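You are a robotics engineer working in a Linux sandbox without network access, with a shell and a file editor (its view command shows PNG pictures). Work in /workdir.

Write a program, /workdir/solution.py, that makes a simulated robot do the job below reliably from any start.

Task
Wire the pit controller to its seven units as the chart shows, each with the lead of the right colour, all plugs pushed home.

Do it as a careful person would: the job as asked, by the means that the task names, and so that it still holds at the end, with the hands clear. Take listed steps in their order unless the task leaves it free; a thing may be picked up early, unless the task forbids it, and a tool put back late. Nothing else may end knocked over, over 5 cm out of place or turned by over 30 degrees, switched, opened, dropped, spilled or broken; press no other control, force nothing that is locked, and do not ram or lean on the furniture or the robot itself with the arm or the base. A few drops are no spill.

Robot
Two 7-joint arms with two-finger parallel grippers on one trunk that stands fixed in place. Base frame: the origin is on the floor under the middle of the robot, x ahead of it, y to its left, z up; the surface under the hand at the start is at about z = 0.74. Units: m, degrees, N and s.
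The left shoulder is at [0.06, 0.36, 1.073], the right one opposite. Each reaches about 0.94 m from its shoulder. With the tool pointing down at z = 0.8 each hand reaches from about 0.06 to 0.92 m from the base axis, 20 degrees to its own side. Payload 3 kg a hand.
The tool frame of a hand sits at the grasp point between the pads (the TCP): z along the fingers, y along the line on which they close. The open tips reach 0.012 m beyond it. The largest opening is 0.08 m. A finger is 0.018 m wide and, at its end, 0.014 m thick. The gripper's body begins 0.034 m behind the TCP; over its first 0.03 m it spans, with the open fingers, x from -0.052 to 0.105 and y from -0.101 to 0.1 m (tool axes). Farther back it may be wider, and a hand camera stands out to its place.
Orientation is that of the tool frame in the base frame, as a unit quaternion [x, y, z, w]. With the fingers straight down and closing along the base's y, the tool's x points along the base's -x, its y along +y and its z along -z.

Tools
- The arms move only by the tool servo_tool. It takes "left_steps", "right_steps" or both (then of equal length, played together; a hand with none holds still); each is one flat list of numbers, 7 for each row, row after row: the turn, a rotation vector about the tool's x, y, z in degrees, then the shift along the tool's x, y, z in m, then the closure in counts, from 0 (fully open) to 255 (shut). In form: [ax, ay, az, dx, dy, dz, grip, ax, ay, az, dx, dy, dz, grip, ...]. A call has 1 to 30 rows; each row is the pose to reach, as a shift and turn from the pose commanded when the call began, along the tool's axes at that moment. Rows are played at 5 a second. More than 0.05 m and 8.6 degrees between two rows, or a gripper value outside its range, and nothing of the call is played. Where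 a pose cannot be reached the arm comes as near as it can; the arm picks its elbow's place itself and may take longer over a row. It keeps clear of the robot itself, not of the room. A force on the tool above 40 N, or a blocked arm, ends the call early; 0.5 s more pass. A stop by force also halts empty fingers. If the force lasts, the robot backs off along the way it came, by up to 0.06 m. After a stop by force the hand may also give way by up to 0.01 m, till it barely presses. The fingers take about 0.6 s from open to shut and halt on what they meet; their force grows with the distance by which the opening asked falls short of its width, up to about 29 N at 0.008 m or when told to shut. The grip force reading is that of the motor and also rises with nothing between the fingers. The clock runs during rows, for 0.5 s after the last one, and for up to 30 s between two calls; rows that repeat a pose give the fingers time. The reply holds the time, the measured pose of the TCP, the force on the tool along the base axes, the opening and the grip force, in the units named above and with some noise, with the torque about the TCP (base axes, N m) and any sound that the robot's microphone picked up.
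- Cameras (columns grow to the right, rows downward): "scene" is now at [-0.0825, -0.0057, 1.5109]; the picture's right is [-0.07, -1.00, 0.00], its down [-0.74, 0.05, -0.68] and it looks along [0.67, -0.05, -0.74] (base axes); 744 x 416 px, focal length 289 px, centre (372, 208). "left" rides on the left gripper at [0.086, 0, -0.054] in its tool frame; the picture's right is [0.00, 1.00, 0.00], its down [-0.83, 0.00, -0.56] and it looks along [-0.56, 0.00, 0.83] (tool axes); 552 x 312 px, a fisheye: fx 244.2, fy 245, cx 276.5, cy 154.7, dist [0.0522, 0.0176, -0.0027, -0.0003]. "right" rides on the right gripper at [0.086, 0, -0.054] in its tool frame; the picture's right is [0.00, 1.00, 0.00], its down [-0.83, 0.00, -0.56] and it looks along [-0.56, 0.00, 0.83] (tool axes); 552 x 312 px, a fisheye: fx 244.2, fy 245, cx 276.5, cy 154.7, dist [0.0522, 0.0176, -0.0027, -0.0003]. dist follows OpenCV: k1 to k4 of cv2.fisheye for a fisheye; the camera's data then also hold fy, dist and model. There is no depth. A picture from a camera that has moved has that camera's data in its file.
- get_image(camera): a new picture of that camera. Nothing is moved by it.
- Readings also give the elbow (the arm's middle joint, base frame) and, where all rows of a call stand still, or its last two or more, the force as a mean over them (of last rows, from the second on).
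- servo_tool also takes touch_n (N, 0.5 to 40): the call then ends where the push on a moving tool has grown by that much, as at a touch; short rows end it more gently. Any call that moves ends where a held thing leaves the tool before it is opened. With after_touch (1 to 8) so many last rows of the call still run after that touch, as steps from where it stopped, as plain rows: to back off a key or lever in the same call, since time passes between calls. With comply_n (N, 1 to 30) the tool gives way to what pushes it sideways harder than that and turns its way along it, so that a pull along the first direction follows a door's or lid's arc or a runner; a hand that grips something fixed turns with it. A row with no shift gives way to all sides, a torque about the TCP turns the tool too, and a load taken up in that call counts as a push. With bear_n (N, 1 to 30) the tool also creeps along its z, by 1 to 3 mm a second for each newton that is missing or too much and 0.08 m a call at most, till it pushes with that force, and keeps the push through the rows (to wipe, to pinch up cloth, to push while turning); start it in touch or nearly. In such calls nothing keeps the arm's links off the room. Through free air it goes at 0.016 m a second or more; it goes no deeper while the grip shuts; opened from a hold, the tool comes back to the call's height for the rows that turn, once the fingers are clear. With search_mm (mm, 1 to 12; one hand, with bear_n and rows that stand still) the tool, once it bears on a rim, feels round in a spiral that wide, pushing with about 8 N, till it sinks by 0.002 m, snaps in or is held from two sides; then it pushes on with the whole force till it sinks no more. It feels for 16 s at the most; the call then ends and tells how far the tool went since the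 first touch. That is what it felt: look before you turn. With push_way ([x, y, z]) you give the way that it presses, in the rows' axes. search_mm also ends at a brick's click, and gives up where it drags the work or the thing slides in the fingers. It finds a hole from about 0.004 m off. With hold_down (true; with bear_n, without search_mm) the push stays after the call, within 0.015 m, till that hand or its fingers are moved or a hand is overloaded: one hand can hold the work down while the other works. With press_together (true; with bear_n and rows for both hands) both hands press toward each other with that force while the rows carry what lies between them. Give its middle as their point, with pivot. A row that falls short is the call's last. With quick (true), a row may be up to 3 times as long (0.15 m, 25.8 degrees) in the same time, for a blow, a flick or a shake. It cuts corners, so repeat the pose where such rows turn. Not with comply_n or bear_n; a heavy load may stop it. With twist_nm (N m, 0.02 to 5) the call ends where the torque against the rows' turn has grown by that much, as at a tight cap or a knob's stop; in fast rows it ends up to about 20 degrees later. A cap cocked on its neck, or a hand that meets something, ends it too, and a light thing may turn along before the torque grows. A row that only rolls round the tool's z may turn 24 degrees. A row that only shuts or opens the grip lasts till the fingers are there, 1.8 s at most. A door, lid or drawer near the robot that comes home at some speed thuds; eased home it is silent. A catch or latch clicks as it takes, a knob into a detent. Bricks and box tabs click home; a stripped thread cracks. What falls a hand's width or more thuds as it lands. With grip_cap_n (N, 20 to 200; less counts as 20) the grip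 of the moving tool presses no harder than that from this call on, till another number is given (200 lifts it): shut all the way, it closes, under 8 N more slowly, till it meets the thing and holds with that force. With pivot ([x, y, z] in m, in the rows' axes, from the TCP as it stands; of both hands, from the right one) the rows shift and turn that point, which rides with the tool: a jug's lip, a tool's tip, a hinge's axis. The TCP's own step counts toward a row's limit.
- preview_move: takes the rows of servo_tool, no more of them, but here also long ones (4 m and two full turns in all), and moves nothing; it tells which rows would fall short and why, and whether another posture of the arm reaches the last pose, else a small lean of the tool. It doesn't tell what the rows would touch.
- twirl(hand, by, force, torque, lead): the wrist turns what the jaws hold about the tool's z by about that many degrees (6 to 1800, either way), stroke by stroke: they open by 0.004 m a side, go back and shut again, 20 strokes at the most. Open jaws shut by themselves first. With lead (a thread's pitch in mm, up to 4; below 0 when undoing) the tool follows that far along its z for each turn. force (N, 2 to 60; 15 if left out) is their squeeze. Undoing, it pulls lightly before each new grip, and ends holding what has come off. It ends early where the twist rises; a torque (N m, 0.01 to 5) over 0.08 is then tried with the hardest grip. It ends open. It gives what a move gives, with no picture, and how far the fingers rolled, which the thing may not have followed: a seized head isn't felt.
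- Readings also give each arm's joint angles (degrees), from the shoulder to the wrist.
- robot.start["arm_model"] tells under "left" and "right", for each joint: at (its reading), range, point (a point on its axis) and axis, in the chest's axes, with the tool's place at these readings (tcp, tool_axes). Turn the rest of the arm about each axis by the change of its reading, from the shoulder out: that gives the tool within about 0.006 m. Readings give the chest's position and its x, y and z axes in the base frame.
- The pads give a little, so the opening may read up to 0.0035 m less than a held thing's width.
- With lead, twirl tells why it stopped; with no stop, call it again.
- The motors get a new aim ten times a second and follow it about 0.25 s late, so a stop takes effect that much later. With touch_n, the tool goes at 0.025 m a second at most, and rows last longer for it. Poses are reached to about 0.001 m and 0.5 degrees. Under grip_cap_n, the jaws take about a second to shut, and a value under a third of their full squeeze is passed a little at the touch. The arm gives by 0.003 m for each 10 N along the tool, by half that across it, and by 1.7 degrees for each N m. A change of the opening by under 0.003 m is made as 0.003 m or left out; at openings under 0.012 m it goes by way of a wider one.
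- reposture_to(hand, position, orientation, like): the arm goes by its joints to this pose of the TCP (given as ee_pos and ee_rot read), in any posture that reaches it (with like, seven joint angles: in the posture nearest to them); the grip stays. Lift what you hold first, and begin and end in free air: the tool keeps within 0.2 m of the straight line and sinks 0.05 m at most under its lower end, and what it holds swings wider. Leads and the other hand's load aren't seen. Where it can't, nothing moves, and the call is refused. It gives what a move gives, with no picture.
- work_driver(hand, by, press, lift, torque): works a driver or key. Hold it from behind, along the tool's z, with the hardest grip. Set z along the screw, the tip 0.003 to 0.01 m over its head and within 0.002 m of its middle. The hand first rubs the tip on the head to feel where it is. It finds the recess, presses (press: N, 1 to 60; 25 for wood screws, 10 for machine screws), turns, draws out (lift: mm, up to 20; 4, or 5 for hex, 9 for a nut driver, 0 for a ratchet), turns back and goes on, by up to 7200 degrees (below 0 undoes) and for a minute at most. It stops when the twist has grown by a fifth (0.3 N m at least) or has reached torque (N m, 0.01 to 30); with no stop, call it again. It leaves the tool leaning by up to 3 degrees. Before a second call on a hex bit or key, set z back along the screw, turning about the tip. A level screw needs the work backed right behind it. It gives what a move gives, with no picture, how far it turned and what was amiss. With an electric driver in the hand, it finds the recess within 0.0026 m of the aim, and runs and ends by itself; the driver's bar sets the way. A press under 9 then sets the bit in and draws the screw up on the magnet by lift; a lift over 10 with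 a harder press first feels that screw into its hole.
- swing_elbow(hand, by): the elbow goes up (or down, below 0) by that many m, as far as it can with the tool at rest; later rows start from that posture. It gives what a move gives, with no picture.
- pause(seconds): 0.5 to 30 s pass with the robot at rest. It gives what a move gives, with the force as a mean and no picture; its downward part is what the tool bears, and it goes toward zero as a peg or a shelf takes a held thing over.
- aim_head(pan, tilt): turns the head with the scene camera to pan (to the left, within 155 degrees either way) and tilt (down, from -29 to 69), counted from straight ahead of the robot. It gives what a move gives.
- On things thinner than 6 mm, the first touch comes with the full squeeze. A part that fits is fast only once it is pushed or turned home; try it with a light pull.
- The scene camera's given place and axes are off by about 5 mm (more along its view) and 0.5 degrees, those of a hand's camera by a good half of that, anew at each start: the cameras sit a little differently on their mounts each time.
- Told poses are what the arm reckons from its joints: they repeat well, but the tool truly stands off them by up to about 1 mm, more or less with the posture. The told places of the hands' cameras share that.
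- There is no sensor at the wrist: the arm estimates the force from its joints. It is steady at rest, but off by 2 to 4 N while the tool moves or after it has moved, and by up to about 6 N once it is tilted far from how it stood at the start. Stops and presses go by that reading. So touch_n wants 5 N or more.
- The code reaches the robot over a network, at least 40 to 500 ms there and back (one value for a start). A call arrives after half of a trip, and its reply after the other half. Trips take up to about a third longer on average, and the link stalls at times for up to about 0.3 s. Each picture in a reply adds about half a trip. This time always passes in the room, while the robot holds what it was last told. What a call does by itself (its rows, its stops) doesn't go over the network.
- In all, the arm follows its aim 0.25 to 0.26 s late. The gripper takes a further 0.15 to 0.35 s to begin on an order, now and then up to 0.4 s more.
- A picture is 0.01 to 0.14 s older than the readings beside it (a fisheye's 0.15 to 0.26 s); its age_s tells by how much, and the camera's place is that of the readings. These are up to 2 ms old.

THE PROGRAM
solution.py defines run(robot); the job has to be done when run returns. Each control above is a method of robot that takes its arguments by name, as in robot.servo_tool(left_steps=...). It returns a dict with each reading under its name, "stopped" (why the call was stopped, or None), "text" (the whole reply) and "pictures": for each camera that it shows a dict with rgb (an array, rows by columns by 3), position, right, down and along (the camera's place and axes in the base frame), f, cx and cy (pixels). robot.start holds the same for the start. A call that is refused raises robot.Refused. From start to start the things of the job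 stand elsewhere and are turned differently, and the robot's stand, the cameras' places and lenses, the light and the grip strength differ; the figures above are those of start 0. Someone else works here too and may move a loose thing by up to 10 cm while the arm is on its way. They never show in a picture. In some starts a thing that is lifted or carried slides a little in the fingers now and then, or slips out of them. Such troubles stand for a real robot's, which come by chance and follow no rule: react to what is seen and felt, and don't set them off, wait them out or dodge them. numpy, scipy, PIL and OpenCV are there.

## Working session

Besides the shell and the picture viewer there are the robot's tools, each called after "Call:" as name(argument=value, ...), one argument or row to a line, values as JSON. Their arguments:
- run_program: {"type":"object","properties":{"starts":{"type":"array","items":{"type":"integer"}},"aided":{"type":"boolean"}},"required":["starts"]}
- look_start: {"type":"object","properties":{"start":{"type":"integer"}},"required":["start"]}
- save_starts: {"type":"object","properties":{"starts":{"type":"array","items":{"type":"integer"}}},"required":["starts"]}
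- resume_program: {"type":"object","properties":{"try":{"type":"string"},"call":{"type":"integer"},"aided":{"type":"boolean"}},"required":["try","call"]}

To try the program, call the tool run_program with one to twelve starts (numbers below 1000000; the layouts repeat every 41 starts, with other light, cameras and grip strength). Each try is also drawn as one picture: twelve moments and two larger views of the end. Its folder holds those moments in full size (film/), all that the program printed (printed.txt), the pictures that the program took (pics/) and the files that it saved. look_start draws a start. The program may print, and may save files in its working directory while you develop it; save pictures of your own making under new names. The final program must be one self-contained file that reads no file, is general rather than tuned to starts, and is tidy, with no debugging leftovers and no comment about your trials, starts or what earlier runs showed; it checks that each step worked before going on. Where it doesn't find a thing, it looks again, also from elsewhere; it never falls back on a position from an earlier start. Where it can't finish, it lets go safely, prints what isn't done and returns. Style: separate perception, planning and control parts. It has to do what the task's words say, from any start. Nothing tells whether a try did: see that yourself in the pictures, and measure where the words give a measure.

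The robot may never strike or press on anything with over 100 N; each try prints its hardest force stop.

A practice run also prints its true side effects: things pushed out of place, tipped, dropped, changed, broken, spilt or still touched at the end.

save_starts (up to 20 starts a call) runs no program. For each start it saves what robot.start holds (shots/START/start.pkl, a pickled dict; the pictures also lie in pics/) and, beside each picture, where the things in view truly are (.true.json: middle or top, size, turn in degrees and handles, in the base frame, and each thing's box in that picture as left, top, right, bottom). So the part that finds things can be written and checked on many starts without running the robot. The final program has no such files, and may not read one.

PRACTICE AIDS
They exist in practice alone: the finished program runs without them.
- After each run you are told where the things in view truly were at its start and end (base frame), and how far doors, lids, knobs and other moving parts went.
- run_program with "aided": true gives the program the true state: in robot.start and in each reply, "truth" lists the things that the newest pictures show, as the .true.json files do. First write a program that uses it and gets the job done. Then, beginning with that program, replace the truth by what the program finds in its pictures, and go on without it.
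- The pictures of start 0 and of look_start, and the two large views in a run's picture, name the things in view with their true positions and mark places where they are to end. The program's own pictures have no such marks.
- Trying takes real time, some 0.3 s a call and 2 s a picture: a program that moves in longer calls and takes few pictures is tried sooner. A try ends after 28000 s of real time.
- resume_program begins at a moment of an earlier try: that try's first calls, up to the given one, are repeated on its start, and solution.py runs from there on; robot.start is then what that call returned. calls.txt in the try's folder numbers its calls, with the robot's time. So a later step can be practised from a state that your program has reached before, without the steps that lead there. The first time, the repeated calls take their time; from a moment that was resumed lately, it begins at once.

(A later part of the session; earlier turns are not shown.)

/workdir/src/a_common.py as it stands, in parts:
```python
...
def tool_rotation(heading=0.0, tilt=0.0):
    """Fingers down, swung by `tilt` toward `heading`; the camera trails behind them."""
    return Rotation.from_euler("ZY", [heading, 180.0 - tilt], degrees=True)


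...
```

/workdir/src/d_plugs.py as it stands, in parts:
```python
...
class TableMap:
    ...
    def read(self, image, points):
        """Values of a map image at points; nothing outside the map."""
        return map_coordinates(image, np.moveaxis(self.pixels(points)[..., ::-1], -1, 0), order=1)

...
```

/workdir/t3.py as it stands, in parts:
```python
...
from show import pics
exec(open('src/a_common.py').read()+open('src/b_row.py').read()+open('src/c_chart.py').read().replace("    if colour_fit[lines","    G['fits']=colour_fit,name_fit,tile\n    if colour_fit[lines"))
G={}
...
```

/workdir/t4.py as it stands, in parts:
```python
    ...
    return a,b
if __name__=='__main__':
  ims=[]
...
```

View /workdir/v/m0.png

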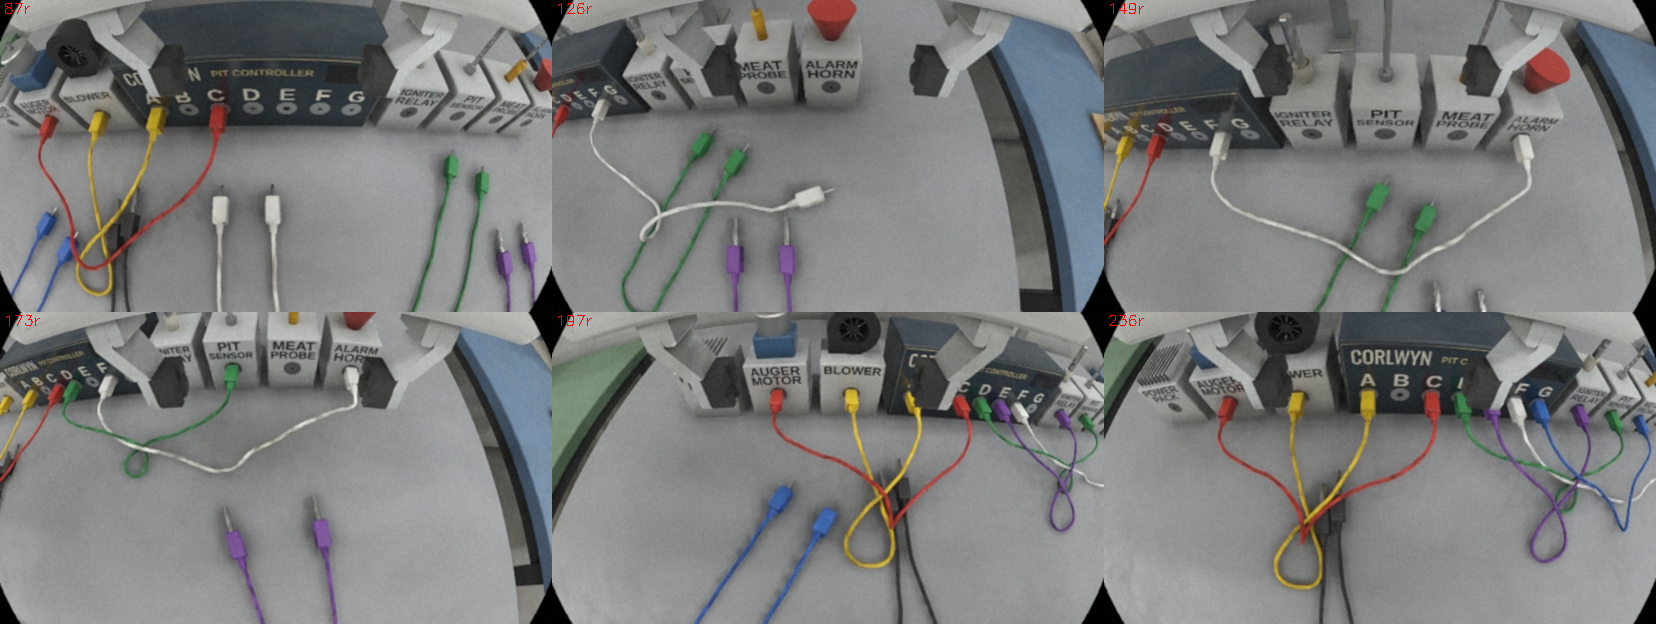

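```bash
cd /workdir && python3 - <<'E'
import pickle,numpy as np,re
for d,rng in (('010_start26',[320,322,323,330,337,338,339,356,358,359,360,361]),('010_start5',[442,444,445,454,455,482])):
    log=pickle.load(open(f'runs/{d}/log.pkl','rb'))
    print(d,pickle.load(open(f'runs/{d}/cal.pkl','rb'))[0])
    for i in rng:
        n,kw,r=log[i]
        if n=='preview_move': print(i,'PV',r['text'].replace('\n',' ')[:420])
        elif n=='servo_tool':
            print(i,len(kw['right_steps'])//7,r['right_ee_pos'],r['right_joint angles'],r['stopped'],[l for l in r['text'].split('\n') if not re.match(r'(left_|right_|time_s|chest|head)',l)])
print([ (j['range']) for j in log[0][2]['arm_model']['right']['joints']] if 'joints' in log[0][2]['arm_model']['right'] else log[0][2]['arm_model']['right'])
E
```

```text
010_start26 (np.float64(0.725321035456098), np.float64(-0.12472814885775459), np.float64(0.05083582479242407))
320 8 [0.5778, -0.5364, 0.8893] [-4.4, 30.3, -26.9, 108.0, -136.6, -32.7, 119.3] None ['right hand out of reach, approached as far as the arm can: row 3 (row 3: joint 6, 7 at its end (1 is at the shoulder); short by 0.006 m and 4.0 degrees)', "right joints allow a turn about the tool's z of: [0.0, -350.0]"]
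322 PV right hand would fall short: row 1, 2, 3 (row 1: joint 2, 7 at its end (1 is at the shoulder); short by 0.004 m and 6.0 degrees; another posture of the arm reaches the last pose)
323 PV right hand would fall short: row 1, 2, 3 (row 1: joint 2, 7 at its end (1 is at the shoulder); short by 0.005 m and 6.0 degrees; another posture of the arm reaches the last pose)
330 PV right hand would fall short: row 1, 2, 3 (row 1: joint 2, 7 at its end (1 is at the shoulder); short by 0.004 m and 6.0 degrees; another posture of the arm reaches the last pose)
337 PV every row is in reach
338 20 [0.6348, -0.5486, 0.7762] [-39.4, 45.4, 12.9, 101.2, -140.5, -10.2, 3.5] None ["right joints allow a turn about the tool's z of: [190.0, -230.0]"]
339 3 [0.6347, -0.5486, 0.7751] [-39.7, 45.4, 13.2, 101.3, -140.6, -10.0, 3.4] None ["right joints allow a turn about the tool's z of: [190.0, -230.0]"]
356 17 [0.5731, -0.352, 0.8845] [47.0, 34.9, -61.4, 123.2, -111.5, -33.3, 116.8] None ["right joints allow a turn about the tool's z of: [0.0, -360.0]"]
358 PV right hand would fall short: row 1, 2, 3, 4, 5 (row 1: the arm can't take that pose from this posture; short by 0.06 m and 38.0 degrees; another posture of the arm reaches the last pose)
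359 PV every row is in reach
360 9 [0.6222, -0.4089, 0.7756] [17.6, 43.5, -33.2, 130.0, -48.7, -31.9, 22.1] None ["right joints allow a turn about the tool's z of: [210.0, -230.0]"]
361 3 [0.6222, -0.4089, 0.7755] [17.3, 43.4, -33.0, 129.9, -48.8, -32.0, 22.2] None ["right joints allow a turn about the tool's z of: [210.0, -230.0]"]
010_start5 (np.float64(0.574826754460484), np.float64(-0.07414093839912564), np.float64(-0.005542842095913052))
442 8 [0.4706, -0.112, 0.8958] [36.4, 22.5, 1.0, 114.3, 163.4, -32.8, -129.6] None ['right hand out of reach, approached as far as the arm can: row 4 (row 4: joint 5, 6 at its end (1 is at the shoulder); short by 0.006 m and 5.0 degrees)', "right joints allow a turn about the tool's z of: [240.0, -80.0]"]
444 PV right hand would fall short: row 2 (row 2: joint 2, 5 at its end (1 is at the shoulder); short by 0.032 m and 1.0 degrees; another posture of the arm reaches the last pose)
445 PV left hand would fall short: row 1, 2, 3, 4, 5 (row 1: the arm would meet the other arm; short by 0.191 m and 14.0 degrees; no clear posture reaches the last pose from here)
454 PV every row is in reach
455 12 [0.5089, -0.1068, 0.8023] [118.8, 78.8, -63.2, 135.4, 162.0, 27.4, -87.5] stopped in row 12 (right hand): the force on the tool passed its limit at 40 N (the readings are from after the stop); the commanded pose is now the measured one ["right joints allow a turn about the tool's z of: [210.0, -140.0]", 'stops so far: 1, the hardest at 40 N', 'stopped in row 12 (right hand): the force on the tool passed its limit at 40 N (the readings are from after the stop); the commanded pose is now the measured one']
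482 11 [0.4879, -0.1311, 0.7737] [68.2, 36.7, -24.8, 127.6, 122.2, -3.3, -109.4] None ["right joints allow a turn about the tool's z of: [270.0, -150.0]", 'stops so far: 1, the hardest at 40 N']
{'at': [9.29, -10.27, 5.94, 122.59, 1.15, 67.66, 14.67], 'range': [[-164.0, 164.0], [-99.0, 99.0], [-164.0, 164.0], [6.0, 174.0], [-164.0, 164.0], [-33.0, 179.0], [-209.0, 119.0]], 'point': [[0.06, -0.36, 0.0], [0.06, -0.36, 0.0], [0.0044, -0.3691, 0.3109], [0.0827, -0.3476, 0.3256], [0.4561, -0.2479, 0.2557], [0.4561, -0.2479, 0.2557], [0.5412, -0.2256, 0.1486]], 'axis': [[0.0, 0.0, 1.0], [-0.1615, 0.9869, 0.0], [-0.176, -0.0288, 0.984], [-0.2611, 0.9651, -0.0185], [0.8944, 0.2347, -0.3806], [-0.2538, 0.9673, 0.0001], [-0.0006, -0.0001, -1.0]], 'slides': [False, False, False, False, False, False, False], 'tcp': [0.5411, -0.2256, 0.0486], 'tool_axes': [[-1.0, -0.0006, 0.0006], [-0.0006, 1.0, -0.0001], [-0.0006, -0.0001, -1.0]]}
```

```bash
cd /workdir && python3 - <<'E'
import pickle,numpy as np,re
from scipy.spatial.transform import Rotation as R
for d in ('010_start0','010_start5','010_start26'):
    log=pickle.load(open(f'runs/{d}/log.pkl','rb')); print(d)
    last={}
    for i,(n,kw,r) in enumerate(log):
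        if n not in('servo_tool','reposture_to'): continue
        a='left' if 'left_steps' in kw or kw.get('hand')=='left' else 'right'
        j=np.array(r[a+'_joint angles']); st=abs(j[4])>90
        if a in last and st!=last[a][0]:
            def f(r):
                e=R.from_quat(r[a+'_ee_rot']); y=e.apply([0,1,0]); z=e.apply([0,0,1])
                return f"{np.round(r[a+'_ee_pos'],2)} h{np.degrees(np.arctan2(-y[0],y[1])):.0f} t{np.degrees(np.arccos(-z[2])):.0f} {np.round(r[a+'_joint angles']).astype(int).tolist()}"
            print(' ',i,n[:3],a[0],f(last[a][1]),'->',f(r))
        last[a]=(st,r)
E
```

```text
010_start0
  118 ser r [ 0.66 -0.48  0.79] h-0 t30 [-1, 44, -25, 113, -78, -25, 69] -> [ 0.69 -0.48  0.79] h-0 t30 [-2, 47, -24, 103, -92, -24, 85]
  120 ser r [ 0.69 -0.48  0.79] h-0 t29 [2, 50, -29, 98, -100, -28, 98] -> [ 0.66 -0.48  0.79] h-0 t29 [-3, 42, -22, 112, -86, -23, 75]
  139 ser r [ 0.62 -0.49  0.92] h0 t10 [-64, 33, 57, 112, -32, 64, 9] -> [ 0.58 -0.47  0.8 ] h-38 t30 [-46, 30, 29, 130, -108, 23, 119]
  145 ser r [ 0.69 -0.48  0.79] h0 t30 [-57, 52, 40, 111, -96, 13, 56] -> [ 0.7  -0.48  0.79] h1 t28 [-57, 53, 41, 110, -88, 15, 48]
  151 ser r [ 0.68 -0.32  0.92] h0 t10 [-47, 47, 62, 99, -40, 72, 28] -> [ 0.66 -0.32  0.8 ] h-26 t30 [-35, 40, 38, 120, -100, 32, 108]
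  159 ser r [ 0.7  -0.33  0.79] h0 t28 [-36, 47, 34, 111, -95, 16, 74] -> [ 0.66 -0.33  0.86] h0 t28 [-42, 32, 38, 124, -86, 13, 70]
  163 ser r [ 0.67 -0.37  0.92] h0 t10 [-49, 40, 57, 103, -35, 68, 21] -> [ 0.64 -0.38  0.8 ] h19 t30 [-41, 42, 26, 118, -98, -3, 55]
  169 ser r [ 0.69 -0.08  0.79] h-0 t30 [-14, 54, 41, 102, -96, 35, 91] -> [ 0.7  -0.07  0.79] h-0 t26 [-13, 55, 42, 100, -88, 35, 83]
  175 ser r [ 0.56 -0.39  0.92] h0 t10 [-75, 34, 75, 126, -37, 62, 23] -> [ 0.51 -0.35  0.8 ] h23 t30 [-77, 47, 56, 142, -129, 15, 68]
  184 ser r [ 0.66 -0.26  0.86] h-0 t29 [-55, 51, 65, 123, -101, 38, 76] -> [ 0.55 -0.43  0.92] h0 t10 [-85, 48, 83, 125, -51, 72, 27]
010_start5
  6 ser l [0.42 0.18 1.06] h0 t10 [12, -20, 12, 139, 8, 70, 19] -> [0.48 0.23 0.86] h0 t30 [-54, 15, 62, 149, -114, 17, 114]
  8 ser l [0.48 0.23 0.86] h0 t30 [-54, 15, 62, 149, -114, 17, 114] -> [0.44 0.15 0.86] h-35 t15 [-53, 20, 68, 152, -68, 14, 43]
  27 ser r [ 0.44 -0.17  0.9 ] h0 t5 [-68, 17, 91, 147, -23, 40, 43] -> [ 0.48 -0.13  0.86] h0 t30 [-18, 15, 42, 143, -100, 20, 116]
  29 ser r [ 0.48 -0.13  0.86] h0 t30 [-18, 15, 42, 143, -100, 20, 116] -> [ 0.44 -0.12  0.86] h-30 t15 [-22, 12, 53, 147, -53, 28, 107]
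  75 ser l [0.49 0.03 0.92] h-0 t10 [-4, 19, 41, 121, -8, 53, 42] -> [0.49 0.02 0.8 ] h-22 t30 [18, 29, 13, 126, -114, 10, 119]
  87 ser l [0.44 0.33 0.88] h0 t30 [-104, 39, 91, 162, -115, 30, 87] -> [0.47 0.33 0.92] h-0 t10 [-92, 41, 96, 144, -45, 63, 38]
  90 ser l [0.47 0.33 0.92] h-0 t10 [-92, 41, 96, 144, -45, 63, 38] -> [0.45 0.32 0.8 ] h46 t30 [-85, 92, 76, 159, -130, 101, 119]
  102 ser l [0.44 0.31 0.88] h0 t30 [-102, 39, 91, 162, -115, 32, 89] -> [0.47 0.31 0.92] h-0 t10 [-90, 42, 95, 143, -45, 64, 40]
  105 ser l [0.47 0.31 0.92] h-0 t10 [-90, 42, 95, 143, -45, 64, 40] -> [0.46 0.32 0.8 ] h37 t30 [-84, 77, 76, 158, -126, 85, 116]
  113 ser l [0.44 0.34 0.88] h0 t30 [-106, 36, 91, 161, -116, 26, 87] -> [0.47 0.34 0.92] h-0 t10 [-94, 38, 96, 144, -43, 62, 35]
  137 ser l [0.49 0.31 0.92] h-0 t10 [-85, 29, 90, 140, -33, 57, 30] -> [0.46 0.31 0.8 ] h17 t30 [-72, 39, 68, 154, -125, 42, 119]
  149 ser l [0.44 0.31 0.88] h0 t30 [-102, 36, 92, 162, -115, 29, 91] -> [0.46 0.31 0.93] h-0 t10 [-91, 40, 96, 144, -44, 62, 40]
  200 ser l [0.5  0.22 0.92] h0 t10 [-62, 13, 79, 138, -13, 50, 28] -> [0.46 0.22 0.8 ] h6 t30 [-72, 75, 73, 155, -130, 71, 99]
  209 ser l [0.51 0.12 0.86] h0 t29 [-56, 77, 84, 143, -116, 75, 94] -> [0.49 0.27 0.92] h0 t10 [-75, 80, 96, 134, -70, 92, 60]
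  212 ser l [0.49 0.27 0.92] h0 t10 [-75, 80, 96, 134, -70, 92, 60] -> [0.46 0.26 0.8 ] h32 t30 [-73, 77, 76, 155, -124, 86, 119]
  221 ser l [0.51 0.03 0.86] h-0 t29 [-41, 80, 84, 134, -116, 82, 97] -> [ 0.49 -0.17  0.92] h-0 t10 [-1, 82, 90, 83, -72, 92, 82]
  294 ser r [ 0.51 -0.05  0.92] h-0 t10 [25, 15, 9, 120, 4, 53, 31] -> [ 0.48 -0.05  0.8 ] h10 t30 [-9, 32, 41, 134, -110, 28, 118]
  303 ser r [ 0.51 -0.48  0.86] h-0 t28 [-86, 25, 54, 143, -111, 4, 72] -> [ 0.53 -0.32  0.92] h0 t10 [-74, 26, 80, 134, -29, 56, 27]
  306 ser r [ 0.53 -0.32  0.92] h0 t10 [-74, 26, 80, 134, -29, 56, 27] -> [ 0.53 -0.32  0.8 ] h11 t30 [-59, 38, 50, 138, -132, 16, 97]
  315 ser r [ 0.42 -0.19  0.88] h0 t30 [-76, 62, 91, 161, -113, 64, 98] -> [ 0.53 -0.27  0.92] h0 t10 [-71, 66, 91, 128, -62, 82, 53]
  318 ser r [ 0.53 -0.27  0.92] h0 t10 [-71, 66, 91, 128, -62, 82, 53] -> [ 0.53 -0.25  0.8 ] h-4 t30 [-70, 66, 71, 144, -125, 57, 93]
  327 ser r [ 0.51 -0.33  0.86] h-0 t28 [-92, 56, 81, 152, -113, 44, 76] -> [ 0.45 -0.5   1.07] h-0 t0 [-122, 61, 118, 138, -51, 85, 22]
  404 ser r [ 0.53 -0.44  0.92] h-0 t10 [7, 6, -17, 134, 0, 51, -9] -> [ 0.51 -0.42  0.8 ] h-19 t30 [73, 51, -61, 143, 129, 25, -77]
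  408 ser r [ 0.51 -0.42  0.88] h-19 t30 [82, 34, -73, 148, 110, 15, -69] -> [ 0.53 -0.43  0.92] h0 t10 [71, 36, -82, 131, 39, 62, -37]
  411 ser r [ 0.53 -0.43  0.92] h0 t10 [71, 36, -82, 131, 39, 62, -37] -> [ 0.5  -0.42  0.8 ] h-19 t30 [73, 49, -61, 144, 131, 24, -79]
  415 ser r [ 0.51 -0.42  0.88] h-19 t30 [82, 32, -72, 148, 112, 13, -71] -> [ 0.53 -0.43  0.92] h-0 t10 [72, 34, -82, 132, 37, 60, -36]
  418 ser r [ 0.53 -0.43  0.92] h-0 t10 [72, 34, -82, 132, 37, 60, -36] -> [ 0.5  -0.42  0.8 ] h-19 t30 [70, 45, -58, 143, 132, 21, -83]
  426 ser r [ 0.41 -0.19  0.88] h0 t30 [114, 21, -66, 149, 131, -6, -80] -> [ 0.44 -0.19  0.92] h0 t10 [120, 33, -96, 143, 43, 60, -9]
  430 ser r [ 0.44 -0.19  0.92] h0 t10 [120, 33, -96, 143, 43, 60, -9] -> [ 0.42 -0.19  0.8 ] h43 t30 [102, 34, -64, 154, 130, 35, -120]
  458 ser r [ 0.51 -0.11  0.88] h20 t53 [123, 70, -72, 140, 150, 26, -86] -> [ 0.5  -0.11  0.92] h-0 t9 [103, 37, -78, 127, 45, 64, -2]
  461 ser r [ 0.5  -0.11  0.92] h-0 t9 [103, 37, -78, 127, 45, 64, -2] -> [ 0.46 -0.12  0.8 ] h41 t30 [96, 37, -54, 141, 127, 28, -109]
  492 rep r [ 0.46 -0.27  0.96] h24 t17 [-3, 4, 22, 129, 165, -32, -175] -> [ 0.45 -0.5   1.07] h0 t0 [1, -24, -20, 143, -9, 61, -12]
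010_start26
  75 ser r [ 0.6  -0.09  0.92] h0 t10 [65, 32, -45, 106, 29, 64, 8] -> [ 0.58 -0.09  0.8 ] h49 t30 [40, 32, -8, 120, 98, 11, -110]
  86 ser r [ 0.61 -0.34  0.76] h0 t30 [38, 41, -27, 119, 131, 9, -108] -> [ 0.61 -0.34  0.88] h0 t30 [23, 20, -10, 132, 88, -4, -74]
  128 ser r [ 0.64 -0.31  0.92] h0 t10 [-26, 24, 33, 112, -14, 59, 14] -> [ 0.61 -0.31  0.8 ] h-20 t30 [-8, 29, 9, 126, -104, 14, 119]
  132 ser r [ 0.61 -0.31  0.76] h-20 t30 [-29, 39, 30, 124, -113, 26, 119] -> [ 0.61 -0.31  0.88] h-20 t30 [-33, 20, 34, 132, -87, 19, 98]
  202 ser r [ 0.61 -0.21  0.92] h0 t10 [-26, 27, 44, 113, -18, 59, 28] -> [ 0.6  -0.21  0.8 ] h3 t30 [-6, 31, 16, 124, -114, 10, 114]
  209 ser r [ 0.59 -0.09  0.76] h-0 t30 [-11, 46, 37, 118, -107, 32, 111] -> [ 0.59 -0.09  0.88] h-0 t30 [-19, 29, 46, 125, -86, 29, 95]
  213 ser r [ 0.62 -0.09  0.92] h-0 t10 [-25, 45, 60, 101, -36, 68, 47] -> [ 0.57 -0.09  0.8 ] h22 t30 [-22, 43, 42, 122, -112, 20, 91]
  219 ser r [ 0.68 -0.09  0.79] h-0 t30 [-14, 52, 40, 105, -96, 33, 92] -> [ 0.7  -0.09  0.79] h-1 t28 [-13, 53, 40, 101, -89, 34, 85]
  225 ser r [ 0.62 -0.26  0.92] h0 t10 [-50, 39, 66, 113, -36, 65, 34] -> [ 0.6  -0.26  0.8 ] h-2 t30 [-39, 38, 43, 128, -115, 23, 103]
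  233 ser r [ 0.57 -0.05  0.88] h0 t30 [-26, 38, 60, 124, -92, 41, 98] -> [ 0.45 -0.5   1.07] h-0 t0 [-124, 58, 118, 139, -49, 83, 20]
  313 ser r [ 0.66 -0.53  0.79] h-0 t30 [-8, 45, -23, 107, -88, -26, 75] -> [ 0.69 -0.53  0.79] h-0 t30 [-8, 49, -23, 97, -100, -27, 90]
  316 ser r [ 0.65 -0.53  0.79] h2 t29 [-14, 44, -16, 105, -99, -23, 80] -> [ 0.57 -0.54  0.83] h0 t30 [-17, 30, -17, 132, -71, -24, 45]
  319 ser r [ 0.57 -0.54  0.76] h0 t30 [-16, 40, -16, 132, -51, -29, 27] -> [ 0.57 -0.54  0.88] h0 t30 [-23, 24, -11, 124, -107, -21, 80]
  360 ser r [ 0.57 -0.35  0.88] h1 t21 [47, 35, -61, 123, -112, -33, 117] -> [ 0.62 -0.41  0.78] h24 t31 [18, 44, -33, 130, -49, -32, 22]
  366 ser r [ 0.59 -0.4   0.9 ] h1 t21 [-41, 13, 32, 143, -32, 6, 18] -> [ 0.62 -0.41  0.79] h33 t57 [29, 36, -36, 133, 142, 53, -171]
  369 ser r [ 0.62 -0.41  0.88] h33 t57 [33, 21, -41, 137, 133, 43, -167] -> [ 0.62 -0.4   0.92] h0 t10 [51, 33, -60, 114, 31, 62, -25]
  383 ser r [ 0.62 -0.37  0.92] h-0 t10 [52, 32, -58, 114, 30, 62, -22] -> [ 0.64 -0.37  0.8 ] h1 t30 [34, 37, -28, 120, 115, 10, -99]
  392 ser r [ 0.58 -0.27  0.88] h-1 t30 [34, 19, -10, 132, 101, -9, -78] -> [ 0.63 -0.33  0.92] h0 t10 [59, 39, -64, 111, 38, 67, -22]
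  425 ser r [ 0.68 -0.46  0.92] h0 t10 [38, 45, -58, 98, 36, 71, -31] -> [ 0.65 -0.42  0.8 ] h-11 t30 [42, 44, -38, 119, 110, 12, -78]
  433 ser r [ 0.7  -0.31  0.79] h0 t29 [44, 48, -33, 111, 92, 11, -64] -> [ 0.66 -0.31  0.86] h0 t29 [51, 33, -38, 124, 83, 9, -58]
  437 ser r [ 0.67 -0.48  0.92] h-0 t10 [36, 45, -58, 98, 36, 70, -33] -> [ 0.64 -0.47  0.8 ] h-28 t30 [38, 46, -38, 119, 101, 6, -57]
  440 ser r [ 0.64 -0.48  0.76] h-28 t30 [37, 53, -38, 115, 111, 9, -64] -> [ 0.66 -0.16  0.79] h0 t30 [55, 46, -27, 113, 80, 1, -40]
  445 ser r [ 0.66 -0.16  0.79] h0 t29 [54, 45, -26, 115, 78, 1, -39] -> [ 0.59 -0.34  0.83] h0 t30 [49, 32, -36, 129, 118, 8, -95]
  449 ser r [ 0.59 -0.34  0.88] h-0 t30 [45, 20, -32, 134, 96, 2, -78] -> [ 0.62 -0.34  0.92] h-0 t10 [54, 29, -55, 116, 27, 61, -16]
  567 ser r [ 0.58 -0.44  0.92] h0 t10 [-46, 16, 38, 123, -14, 55, 1] -> [ 0.55 -0.43  0.8 ] h-43 t30 [-74, 45, 62, 140, -113, 48, 119]
  572 ser r [ 0.55 -0.43  0.88] h-43 t30 [-90, 44, 81, 144, -102, 52, 108] -> [ 0.58 -0.44  0.92] h-0 t10 [-81, 56, 83, 119, -56, 78, 29]
  575 ser r [ 0.58 -0.44  0.92] h-0 t10 [-81, 56, 83, 119, -56, 78, 29] -> [ 0.55 -0.43  0.8 ] h-46 t30 [-77, 48, 65, 140, -113, 53, 119]
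  580 ser r [ 0.55 -0.44  0.88] h-46 t30 [-91, 49, 83, 144, -103, 59, 109] -> [ 0.58 -0.44  0.92] h0 t10 [-82, 60, 85, 119, -60, 81, 31]
  583 ser r [ 0.58 -0.44  0.92] h0 t10 [-82, 60, 85, 119, -60, 81, 31] -> [ 0.56 -0.45  0.8 ] h-47 t30 [-79, 54, 67, 138, -114, 57, 115]
  591 ser r [ 0.61 -0.45  0.88] h-0 t30 [-87, 52, 71, 132, -101, 30, 55] -> [ 0.64 -0.45  0.92] h0 t10 [-70, 53, 74, 107, -52, 77, 24]
  594 ser r [ 0.64 -0.45  0.92] h0 t10 [-70, 53, 74, 107, -52, 77, 24] -> [ 0.59 -0.45  0.8 ] h-19 t30 [-75, 50, 58, 131, -118, 35, 93]
  599 ser r [ 0.59 -0.45  0.88] h-19 t30 [-83, 40, 69, 136, -103, 31, 84] -> [ 0.63 -0.45  0.92] h0 t10 [-70, 50, 73, 109, -50, 74, 23]
  602 ser r [ 0.63 -0.45  0.92] h0 t10 [-70, 50, 73, 109, -50, 74, 23] -> [ 0.59 -0.45  0.8 ] h-22 t30 [-71, 46, 55, 131, -117, 33, 98]
  607 ser r [ 0.59 -0.45  0.88] h-22 t30 [-80, 35, 65, 135, -101, 29, 88] -> [ 0.63 -0.45  0.92] h0 t10 [-69, 48, 72, 109, -48, 73, 22]
  610 ser r [ 0.63 -0.45  0.92] h0 t10 [-69, 48, 72, 109, -48, 73, 22] -> [ 0.6  -0.45  0.8 ] h-24 t30 [-68, 44, 53, 130, -116, 32, 101]
  618 ser r [ 0.58 -0.47  0.88] h-0 t30 [-74, 28, 49, 135, -94, 5, 60] -> [ 0.6  -0.47  0.92] h0 t10 [-72, 36, 66, 116, -38, 65, 14]
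  621 ser r [ 0.6  -0.47  0.92] h0 t10 [-72, 36, 66, 116, -38, 65, 14] -> [ 0.58 -0.47  0.8 ] h-38 t30 [-54, 32, 38, 131, -110, 27, 117]
  626 ser r [ 0.58 -0.47  0.88] h-38 t30 [-66, 21, 50, 137, -92, 24, 102] -> [ 0.61 -0.48  0.92] h0 t10 [-71, 40, 67, 112, -41, 68, 15]
  629 ser r [ 0.61 -0.48  0.92] h0 t10 [-71, 40, 67, 112, -41, 68, 15] -> [ 0.58 -0.47  0.8 ] h-37 t30 [-59, 34, 43, 132, -111, 30, 115]
  634 ser r [ 0.58 -0.47  0.88] h-37 t30 [-65, 20, 49, 136, -92, 23, 102] -> [ 0.6  -0.27  0.92] h0 t10 [-54, 40, 70, 116, -39, 66, 36]
```

```bash
cd /workdir && cat > kin.py <<'E'
import pickle,numpy as np
exec(open('src/a_common.py').read())
log=pickle.load(open('runs/010_start26/log.pkl','rb')); AM=log[0][2]['arm_model']; CH=np.array(log[0][2]['chest position'])
def fk(a,q):
    m=AM[a]; R=np.eye(3); t=np.zeros(3); ax=[]; pt=[]
    for p,w,d in zip(np.array(m['point']),np.array(m['axis']),np.radians(np.array(q)-m['at'])):
        ax.append(R@w); pt.append(R@p+t+CH)
        r=Rotation.from_rotvec(w*d).as_matrix(); t=t+R@(p-r@p); R=R@r
    return R@m['tcp']+t+CH, R@np.array(m['tool_axes']).T, np.array(ax), np.array(pt)
def jac(a,q):
    p,R,ax,pt=fk(a,q); return p,R,np.vstack([np.cross(ax,p-pt).T,0.3*ax.T]),pt
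def ik(a,pos,rot,q,it=60,pull=0.0,like=None):
    q=np.array(q,float); rg=np.array(AM[a]['range'])
    for k in range(it):
        p,R,J,_=jac(a,q); e=np.r_[pos-p,0.3*(rot*Rotation.from_matrix(R).inv()).as_rotvec()]
        n=np.linalg.norm(e)
        if n<2e-4 and (not pull or k>it-3): break
        Jp=J.T@np.linalg.inv(J@J.T+1e-4*np.eye(6)); dq=Jp@(e*min(1,0.04/max(n,1e-9)))
        if pull and k<it-8:
            u=(q-rg.mean(1))/(np.ptp(rg,axis=1)/2); g=-(u**7)/np.ptp(rg,axis=1)*300 if like is None else np.radians(like-q)
            dq+=np.clip(pull*(np.eye(7)-Jp@J)@g,-.1,.1)
        q=np.clip(q+np.degrees(dq),*rg.T)
    return q,n
if __name__=='__main__':
    r=log[300][2]; print(fk('right',r['right_joint angles'])[0],r['right_ee_pos'],fk('right',r['right_joint angles'])[3][3],r['right_elbow'])
    print(AM['left']['range'])
    for a,sg in (('right',-1),):
      for name,seed in (('P',[60,50,-60,125,110,50,-90]),('N',[-60,50,60,125,-110,50,90])):
        print(a,name)
        for x,y in ((.45,.1),(.45,-.15),(.45,-.36),(.45,-.55),(.58,.1),(.58,-.36),(.75,0),(.75,-.5)):
            s=f'{x} {y}:'
            for h in (-60,0,60):
                q,n=ik(a,np.array([x,y,.76]),tool_rotation(h,30),seed,it=100,pull=0.5)
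                s+=f' {"X" if n>1e-3 else ""}{np.round(q).astype(int).tolist()}'.replace(', ',',')
                if h==0: s+=f' el{np.round(fk(a,q)[3][3],2)}'
            print(s)
E
python3 kin.py
```

```text
[ 0.62539643 -0.29291465  0.82442568] [0.6257, -0.2933, 0.8239] [ 0.25769574 -0.23648144  1.30158874] [0.258, -0.236, 1.301]
[[-164.0, 164.0], [-99.0, 99.0], [-164.0, 164.0], [6.0, 174.0], [-164.0, 164.0], [-33.0, 179.0], [-209.0, 119.0]]
right P
0.45 0.1: X[53,80,32,33,126,-33,-46] [69,56,-7,86,137,-32,-79] el[ 0.18 -0.08  1.18] [84,45,-29,114,113,17,-102]
0.45 -0.15: X[55,49,-10,108,146,-33,-42] [109,59,-54,140,129,19,-52] el[ 0.03 -0.06  1.19] [76,33,-42,143,123,35,-135]
0.45 -0.36: [55,41,-25,140,110,-14,-15] [85,54,-59,153,143,37,-96] el[ 0.15 -0.09  1.23] [53,33,-52,150,105,50,-151]
0.45 -0.55: [58,62,-54,141,124,19,-39] [32,37,-50,145,128,38,-129] el[ 0.29 -0.29  1.29] [25,43,-55,138,87,63,-159]
0.58 0.1: [86,76,-56,78,32,60,96] [83,61,-39,102,36,11,31] el[ 0.15 -0.06  1.17] [66,52,-24,98,90,21,-88]
0.58 -0.36: [69,58,-50,131,61,12,35] [64,53,-52,131,129,28,-91] el[ 0.24 -0.13  1.22] [42,42,-45,129,97,50,-137]
0.75 0: [53,80,-41,50,12,61,95] [54,66,-30,83,25,13,22] el[ 0.28 -0.13  1.14] [41,62,-19,78,69,30,-82]
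0.75 -0.5: [31,63,-41,99,29,16,45] [16,55,-27,96,90,18,-79] el[ 0.36 -0.31  1.19] [5,57,-28,87,71,54,-121]
right N
0.45 0.1: [109,74,-61,100,41,58,96] [-9,75,68,117,-117,74,115] el[ 0.38 -0.34  1.12] [-7,60,48,115,-114,21,65]
0.45 -0.15: X[-41,79,74,136,-106,98,119] [-56,74,67,149,-134,69,105] el[ 0.3  -0.58  1.13] [-55,63,55,140,-125,21,42]
0.45 -0.36: X[-90,97,70,156,-136,106,119] [-94,66,61,155,-142,46,82] el[ 0.11 -0.67  1.16] [-55,41,25,140,-110,-14,15]
0.45 -0.55: [-111,76,68,150,-133,74,110] [-110,62,56,142,-131,23,54] el[ 0.02 -0.66  1.18] X[-55,47,11,111,-144,-33,42]
0.58 0.1: [86,76,-56,78,32,60,96] [1,64,50,98,-101,52,104] el[ 0.37 -0.29  1.16] [2,61,35,99,-77,10,30]
0.58 -0.36: X[-71,90,75,132,-125,95,119] [-74,65,60,133,-129,39,79] el[ 0.21 -0.63  1.17] [-68,58,49,131,-59,12,-36]
0.75 0: [53,80,-41,50,12,61,95] [21,60,8,80,-56,22,73] el[ 0.35 -0.24  1.16] [1,66,31,82,-19,15,-33]
0.75 -0.5: [-40,58,38,94,-89,47,109] [-47,59,32,97,-80,10,42] el[ 0.3  -0.55  1.17] [-47,60,37,92,-2,32,-85]
```

```bash
cd /workdir && for r in 010_start0 010_start5 010_start26; do echo $r; grep -E "_pick" runs/$r/trace.txt | grep -v None | awk '{w=$0; sub(/.*\| w/,"",w); w=w+0; if (w>15||w<13.4) print}' | sed -E 's/([^0-9])0\.([0-9])/\1.\2/g; s/ snap//g' | cut -c1-100 ; done; grep -E "_find|_pick" runs/010_start26/trace.txt | sed -n '1,12p' | cut -c1-140
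```

```text
010_start0
259-261 t700 _pick right G(d70 turn0 tilt0 w20 c7.70) -> .0026  | w3.1 [s.161 o.185 z.756] 
272-274 t723 _pick right G(d70 turn15 tilt0 w26 c8.73) -> .0005  | w3.4 [s.166 o.177 z.754] 
299-301 t766 _pick right G(d58 turn0 tilt0 w20 c1.41) -> -.0001  | w2.8 [s.129 o.171 z.753] 
010_start5
177-179 t410 _pick left G(d46 turn0 tilt0 w20 c1.68) -> -.0002  | w2.8 [s.372 o.200 z.753]  
332-334 t868 _pick left G(d26 turn0 tilt30 w30 c.00) -> -.0007  | w19.0 [s-.103 o.148 z.759] 
340-342 t881 _pick left G(d26 turn0 tilt30 w30 c.00) -> -.0002  | w19.3 [s-.102 o.149 z.760] 
348-350 t896 _pick left G(d6 turn0 tilt30 w28 c.17) -> -.0000  | w19.3 [s-.091 o.133 z.760] 
359-361 t919 _pick left G(d26 turn0 tilt30 w30 c.00) -> -.0000  | w19.0 [s-.066 o.131 z.760] 
367-369 t933 _pick left G(d26 turn0 tilt30 w30 c.00) -> .0003  | w19.0 [s-.065 o.132 z.760] 
375-377 t947 _pick left G(d20 turn0 tilt30 w28 c.13) -> .0001  | w19.0 [s-.062 o.127 z.760] 
386-388 t970 _pick left G(d26 turn0 tilt30 w30 c.00) -> .0006  | w19.3 [s-.066 o.171 z.760] 
394-396 t984 _pick left G(d26 turn0 tilt30 w30 c.00) -> .0004  | w19.3 [s-.066 o.172 z.760] 
418-420 t1030 _pick right G(d34 turn30 tilt30 w40 c7.67) -> .0019  | w2.2 [s-.343 o.071 z.761] 
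010_start26
101-103 t281 _pick right G(d26 turn0 tilt30 w30 c.00) -> -.0006  | w19.5 [s-.185 o.146 z.759]  
109-111 t295 _pick right G(d26 turn0 tilt30 w30 c.00) -> -.0007  | w19.5 [s-.184 o.145 z.759]  
117-119 t309 _pick right G(d26 turn0 tilt30 w28 c2.24) -> -.0003  | w19.5 [s-.184 o.145 z.760]  
128-130 t333 _pick right G(d26 turn0 tilt30 w30 c.00) -> .0003  | w18.9 [s-.184 o.111 z.760]  
284-286 t718 _pick right G(d58 turn0 tilt0 w20 c1.46) -> .0004  | w2.1 [s.016 o.083 z.754] 
372-374 t867 _pick right G(d58 turn0 tilt0 w20 c1.52) -> .0000  | w2.1 [s-.297 o.166 z.753]  
523-525 t1168 _pick right G(d46 turn180 tilt0 w20 c1.56) -> .0002  | w2.4 [s.097 o.135 z.753] 
540-542 t1193 _pick right G(d58 turn180 tilt0 w20 c1.77) -> .0023  | w2.1 [s.059 o.147 z.756] 
567-569 t1265 _pick right G(d26 turn0 tilt30 w30 c.00) -> .0004  | w19.2 [s-.309 o.178 z.760] 
575-577 t1279 _pick right G(d26 turn0 tilt30 w30 c.00) -> .0001  | w19.5 [s-.310 o.179 z.760] 
583-585 t1292 _pick right G(d6 turn0 tilt30 w28 c.23) -> -.0001  | w19.5 [s-.324 o.166 z.760] 
594-596 t1316 _pick right G(d26 turn0 tilt30 w30 c.00) -> -.0001  | w19.8 [s-.322 o.130 z.760] 
602-604 t1328 _pick right G(d26 turn0 tilt30 w30 c.00) -> .0012  | w19.5 [s-.323 o.131 z.761] 
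610-612 t1341 _pick right G(d20 turn0 tilt30 w28 c.12) -> -.0005  | w19.8 [s-.324 o.126 z.759] 
621-623 t1362 _pick right G(d26 turn0 tilt30 w30 c.00) -> .0002  | w19.5 [s-.345 o.146 z.760] 
629-631 t1376 _pick right G(d26 turn0 tilt30 w30 c.00) -> .0001  | w19.5 [s-.344 o.145 z.760] 
637-639 t1390 _pick right G(d70 turn180 tilt0 w20 c3.86) -> .0030  | w.0 [s-.177 o.166 z.756] 
645-647 t1406 _pick right G(d70 turn180 tilt0 w20 c3.84) -> -.0003  | w.0 [s-.074 o.150 z.753] 
667-669 t1448 _pick right G(d58 turn0 tilt0 w20 c6.32) -> .0021  | w.0 [s-.168 o.147 z.756] 
689-691 t1489 _pick right G(d58 turn180 tilt0 w20 c9.08) -> .0023  | w.0 [s-.169 o.146 z.756] 
34-35 t55 _find blue -> ((right left) . blue(s0.207 o0.034 h-1 q0.81) -0.1080) 
37-39 t62 _pick right G(d26 turn0 tilt30 w30 c0.00) -> 0.0001  | w13.8 [s0.208 o0.047 z0.759]  
46-47 t93 _find blue -> ((right left) . blue(s0.220 o0.059 h58 q0.72) -0.3300) 
49-51 t100 _pick right G(d13 turn-30 tilt30 w40 c0.89) -> 0.0001  | w14.1 [s0.220 o0.059 z0.760] snap 
57-58 t114 _find blue -> ((right left) . blue(s0.218 o0.122 h50 q0.71) -0.3300) 
60-62 t122 _pick right G(d26 turn0 tilt30 w30 c0.00) -> -0.0008  | w14.1 [s0.208 o0.131 z0.759] snap 
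72-73 t195 _find blue -> ((right left) . blue(s0.042 o0.134 h49 q0.71) -0.3300) 
75-77 t204 _pick right G(d26 turn0 tilt30 w30 c0.00) -> -0.0004  | w14.1 [s0.031 o0.142 z0.759]  
87-88 t251 _find blue -> ((right left) . blue(s-0.211 o0.092 h-34 q0.71) -0.3300) 
90-92 t259 _pick right G(d26 turn0 tilt30 w28 c0.17) -> -0.0006  | w14.4 [s-0.204 o0.103 z0.760]  
98-99 t273 _find blue -> ((right left) . blue(s-0.194 o0.137 h-46 q0.87) -0.3300) 
101-103 t281 _pick right G(d26 turn0 tilt30 w30 c0.00) -> -0.0006  | w19.5 [s-0.185 o0.146 z0.759]  
```

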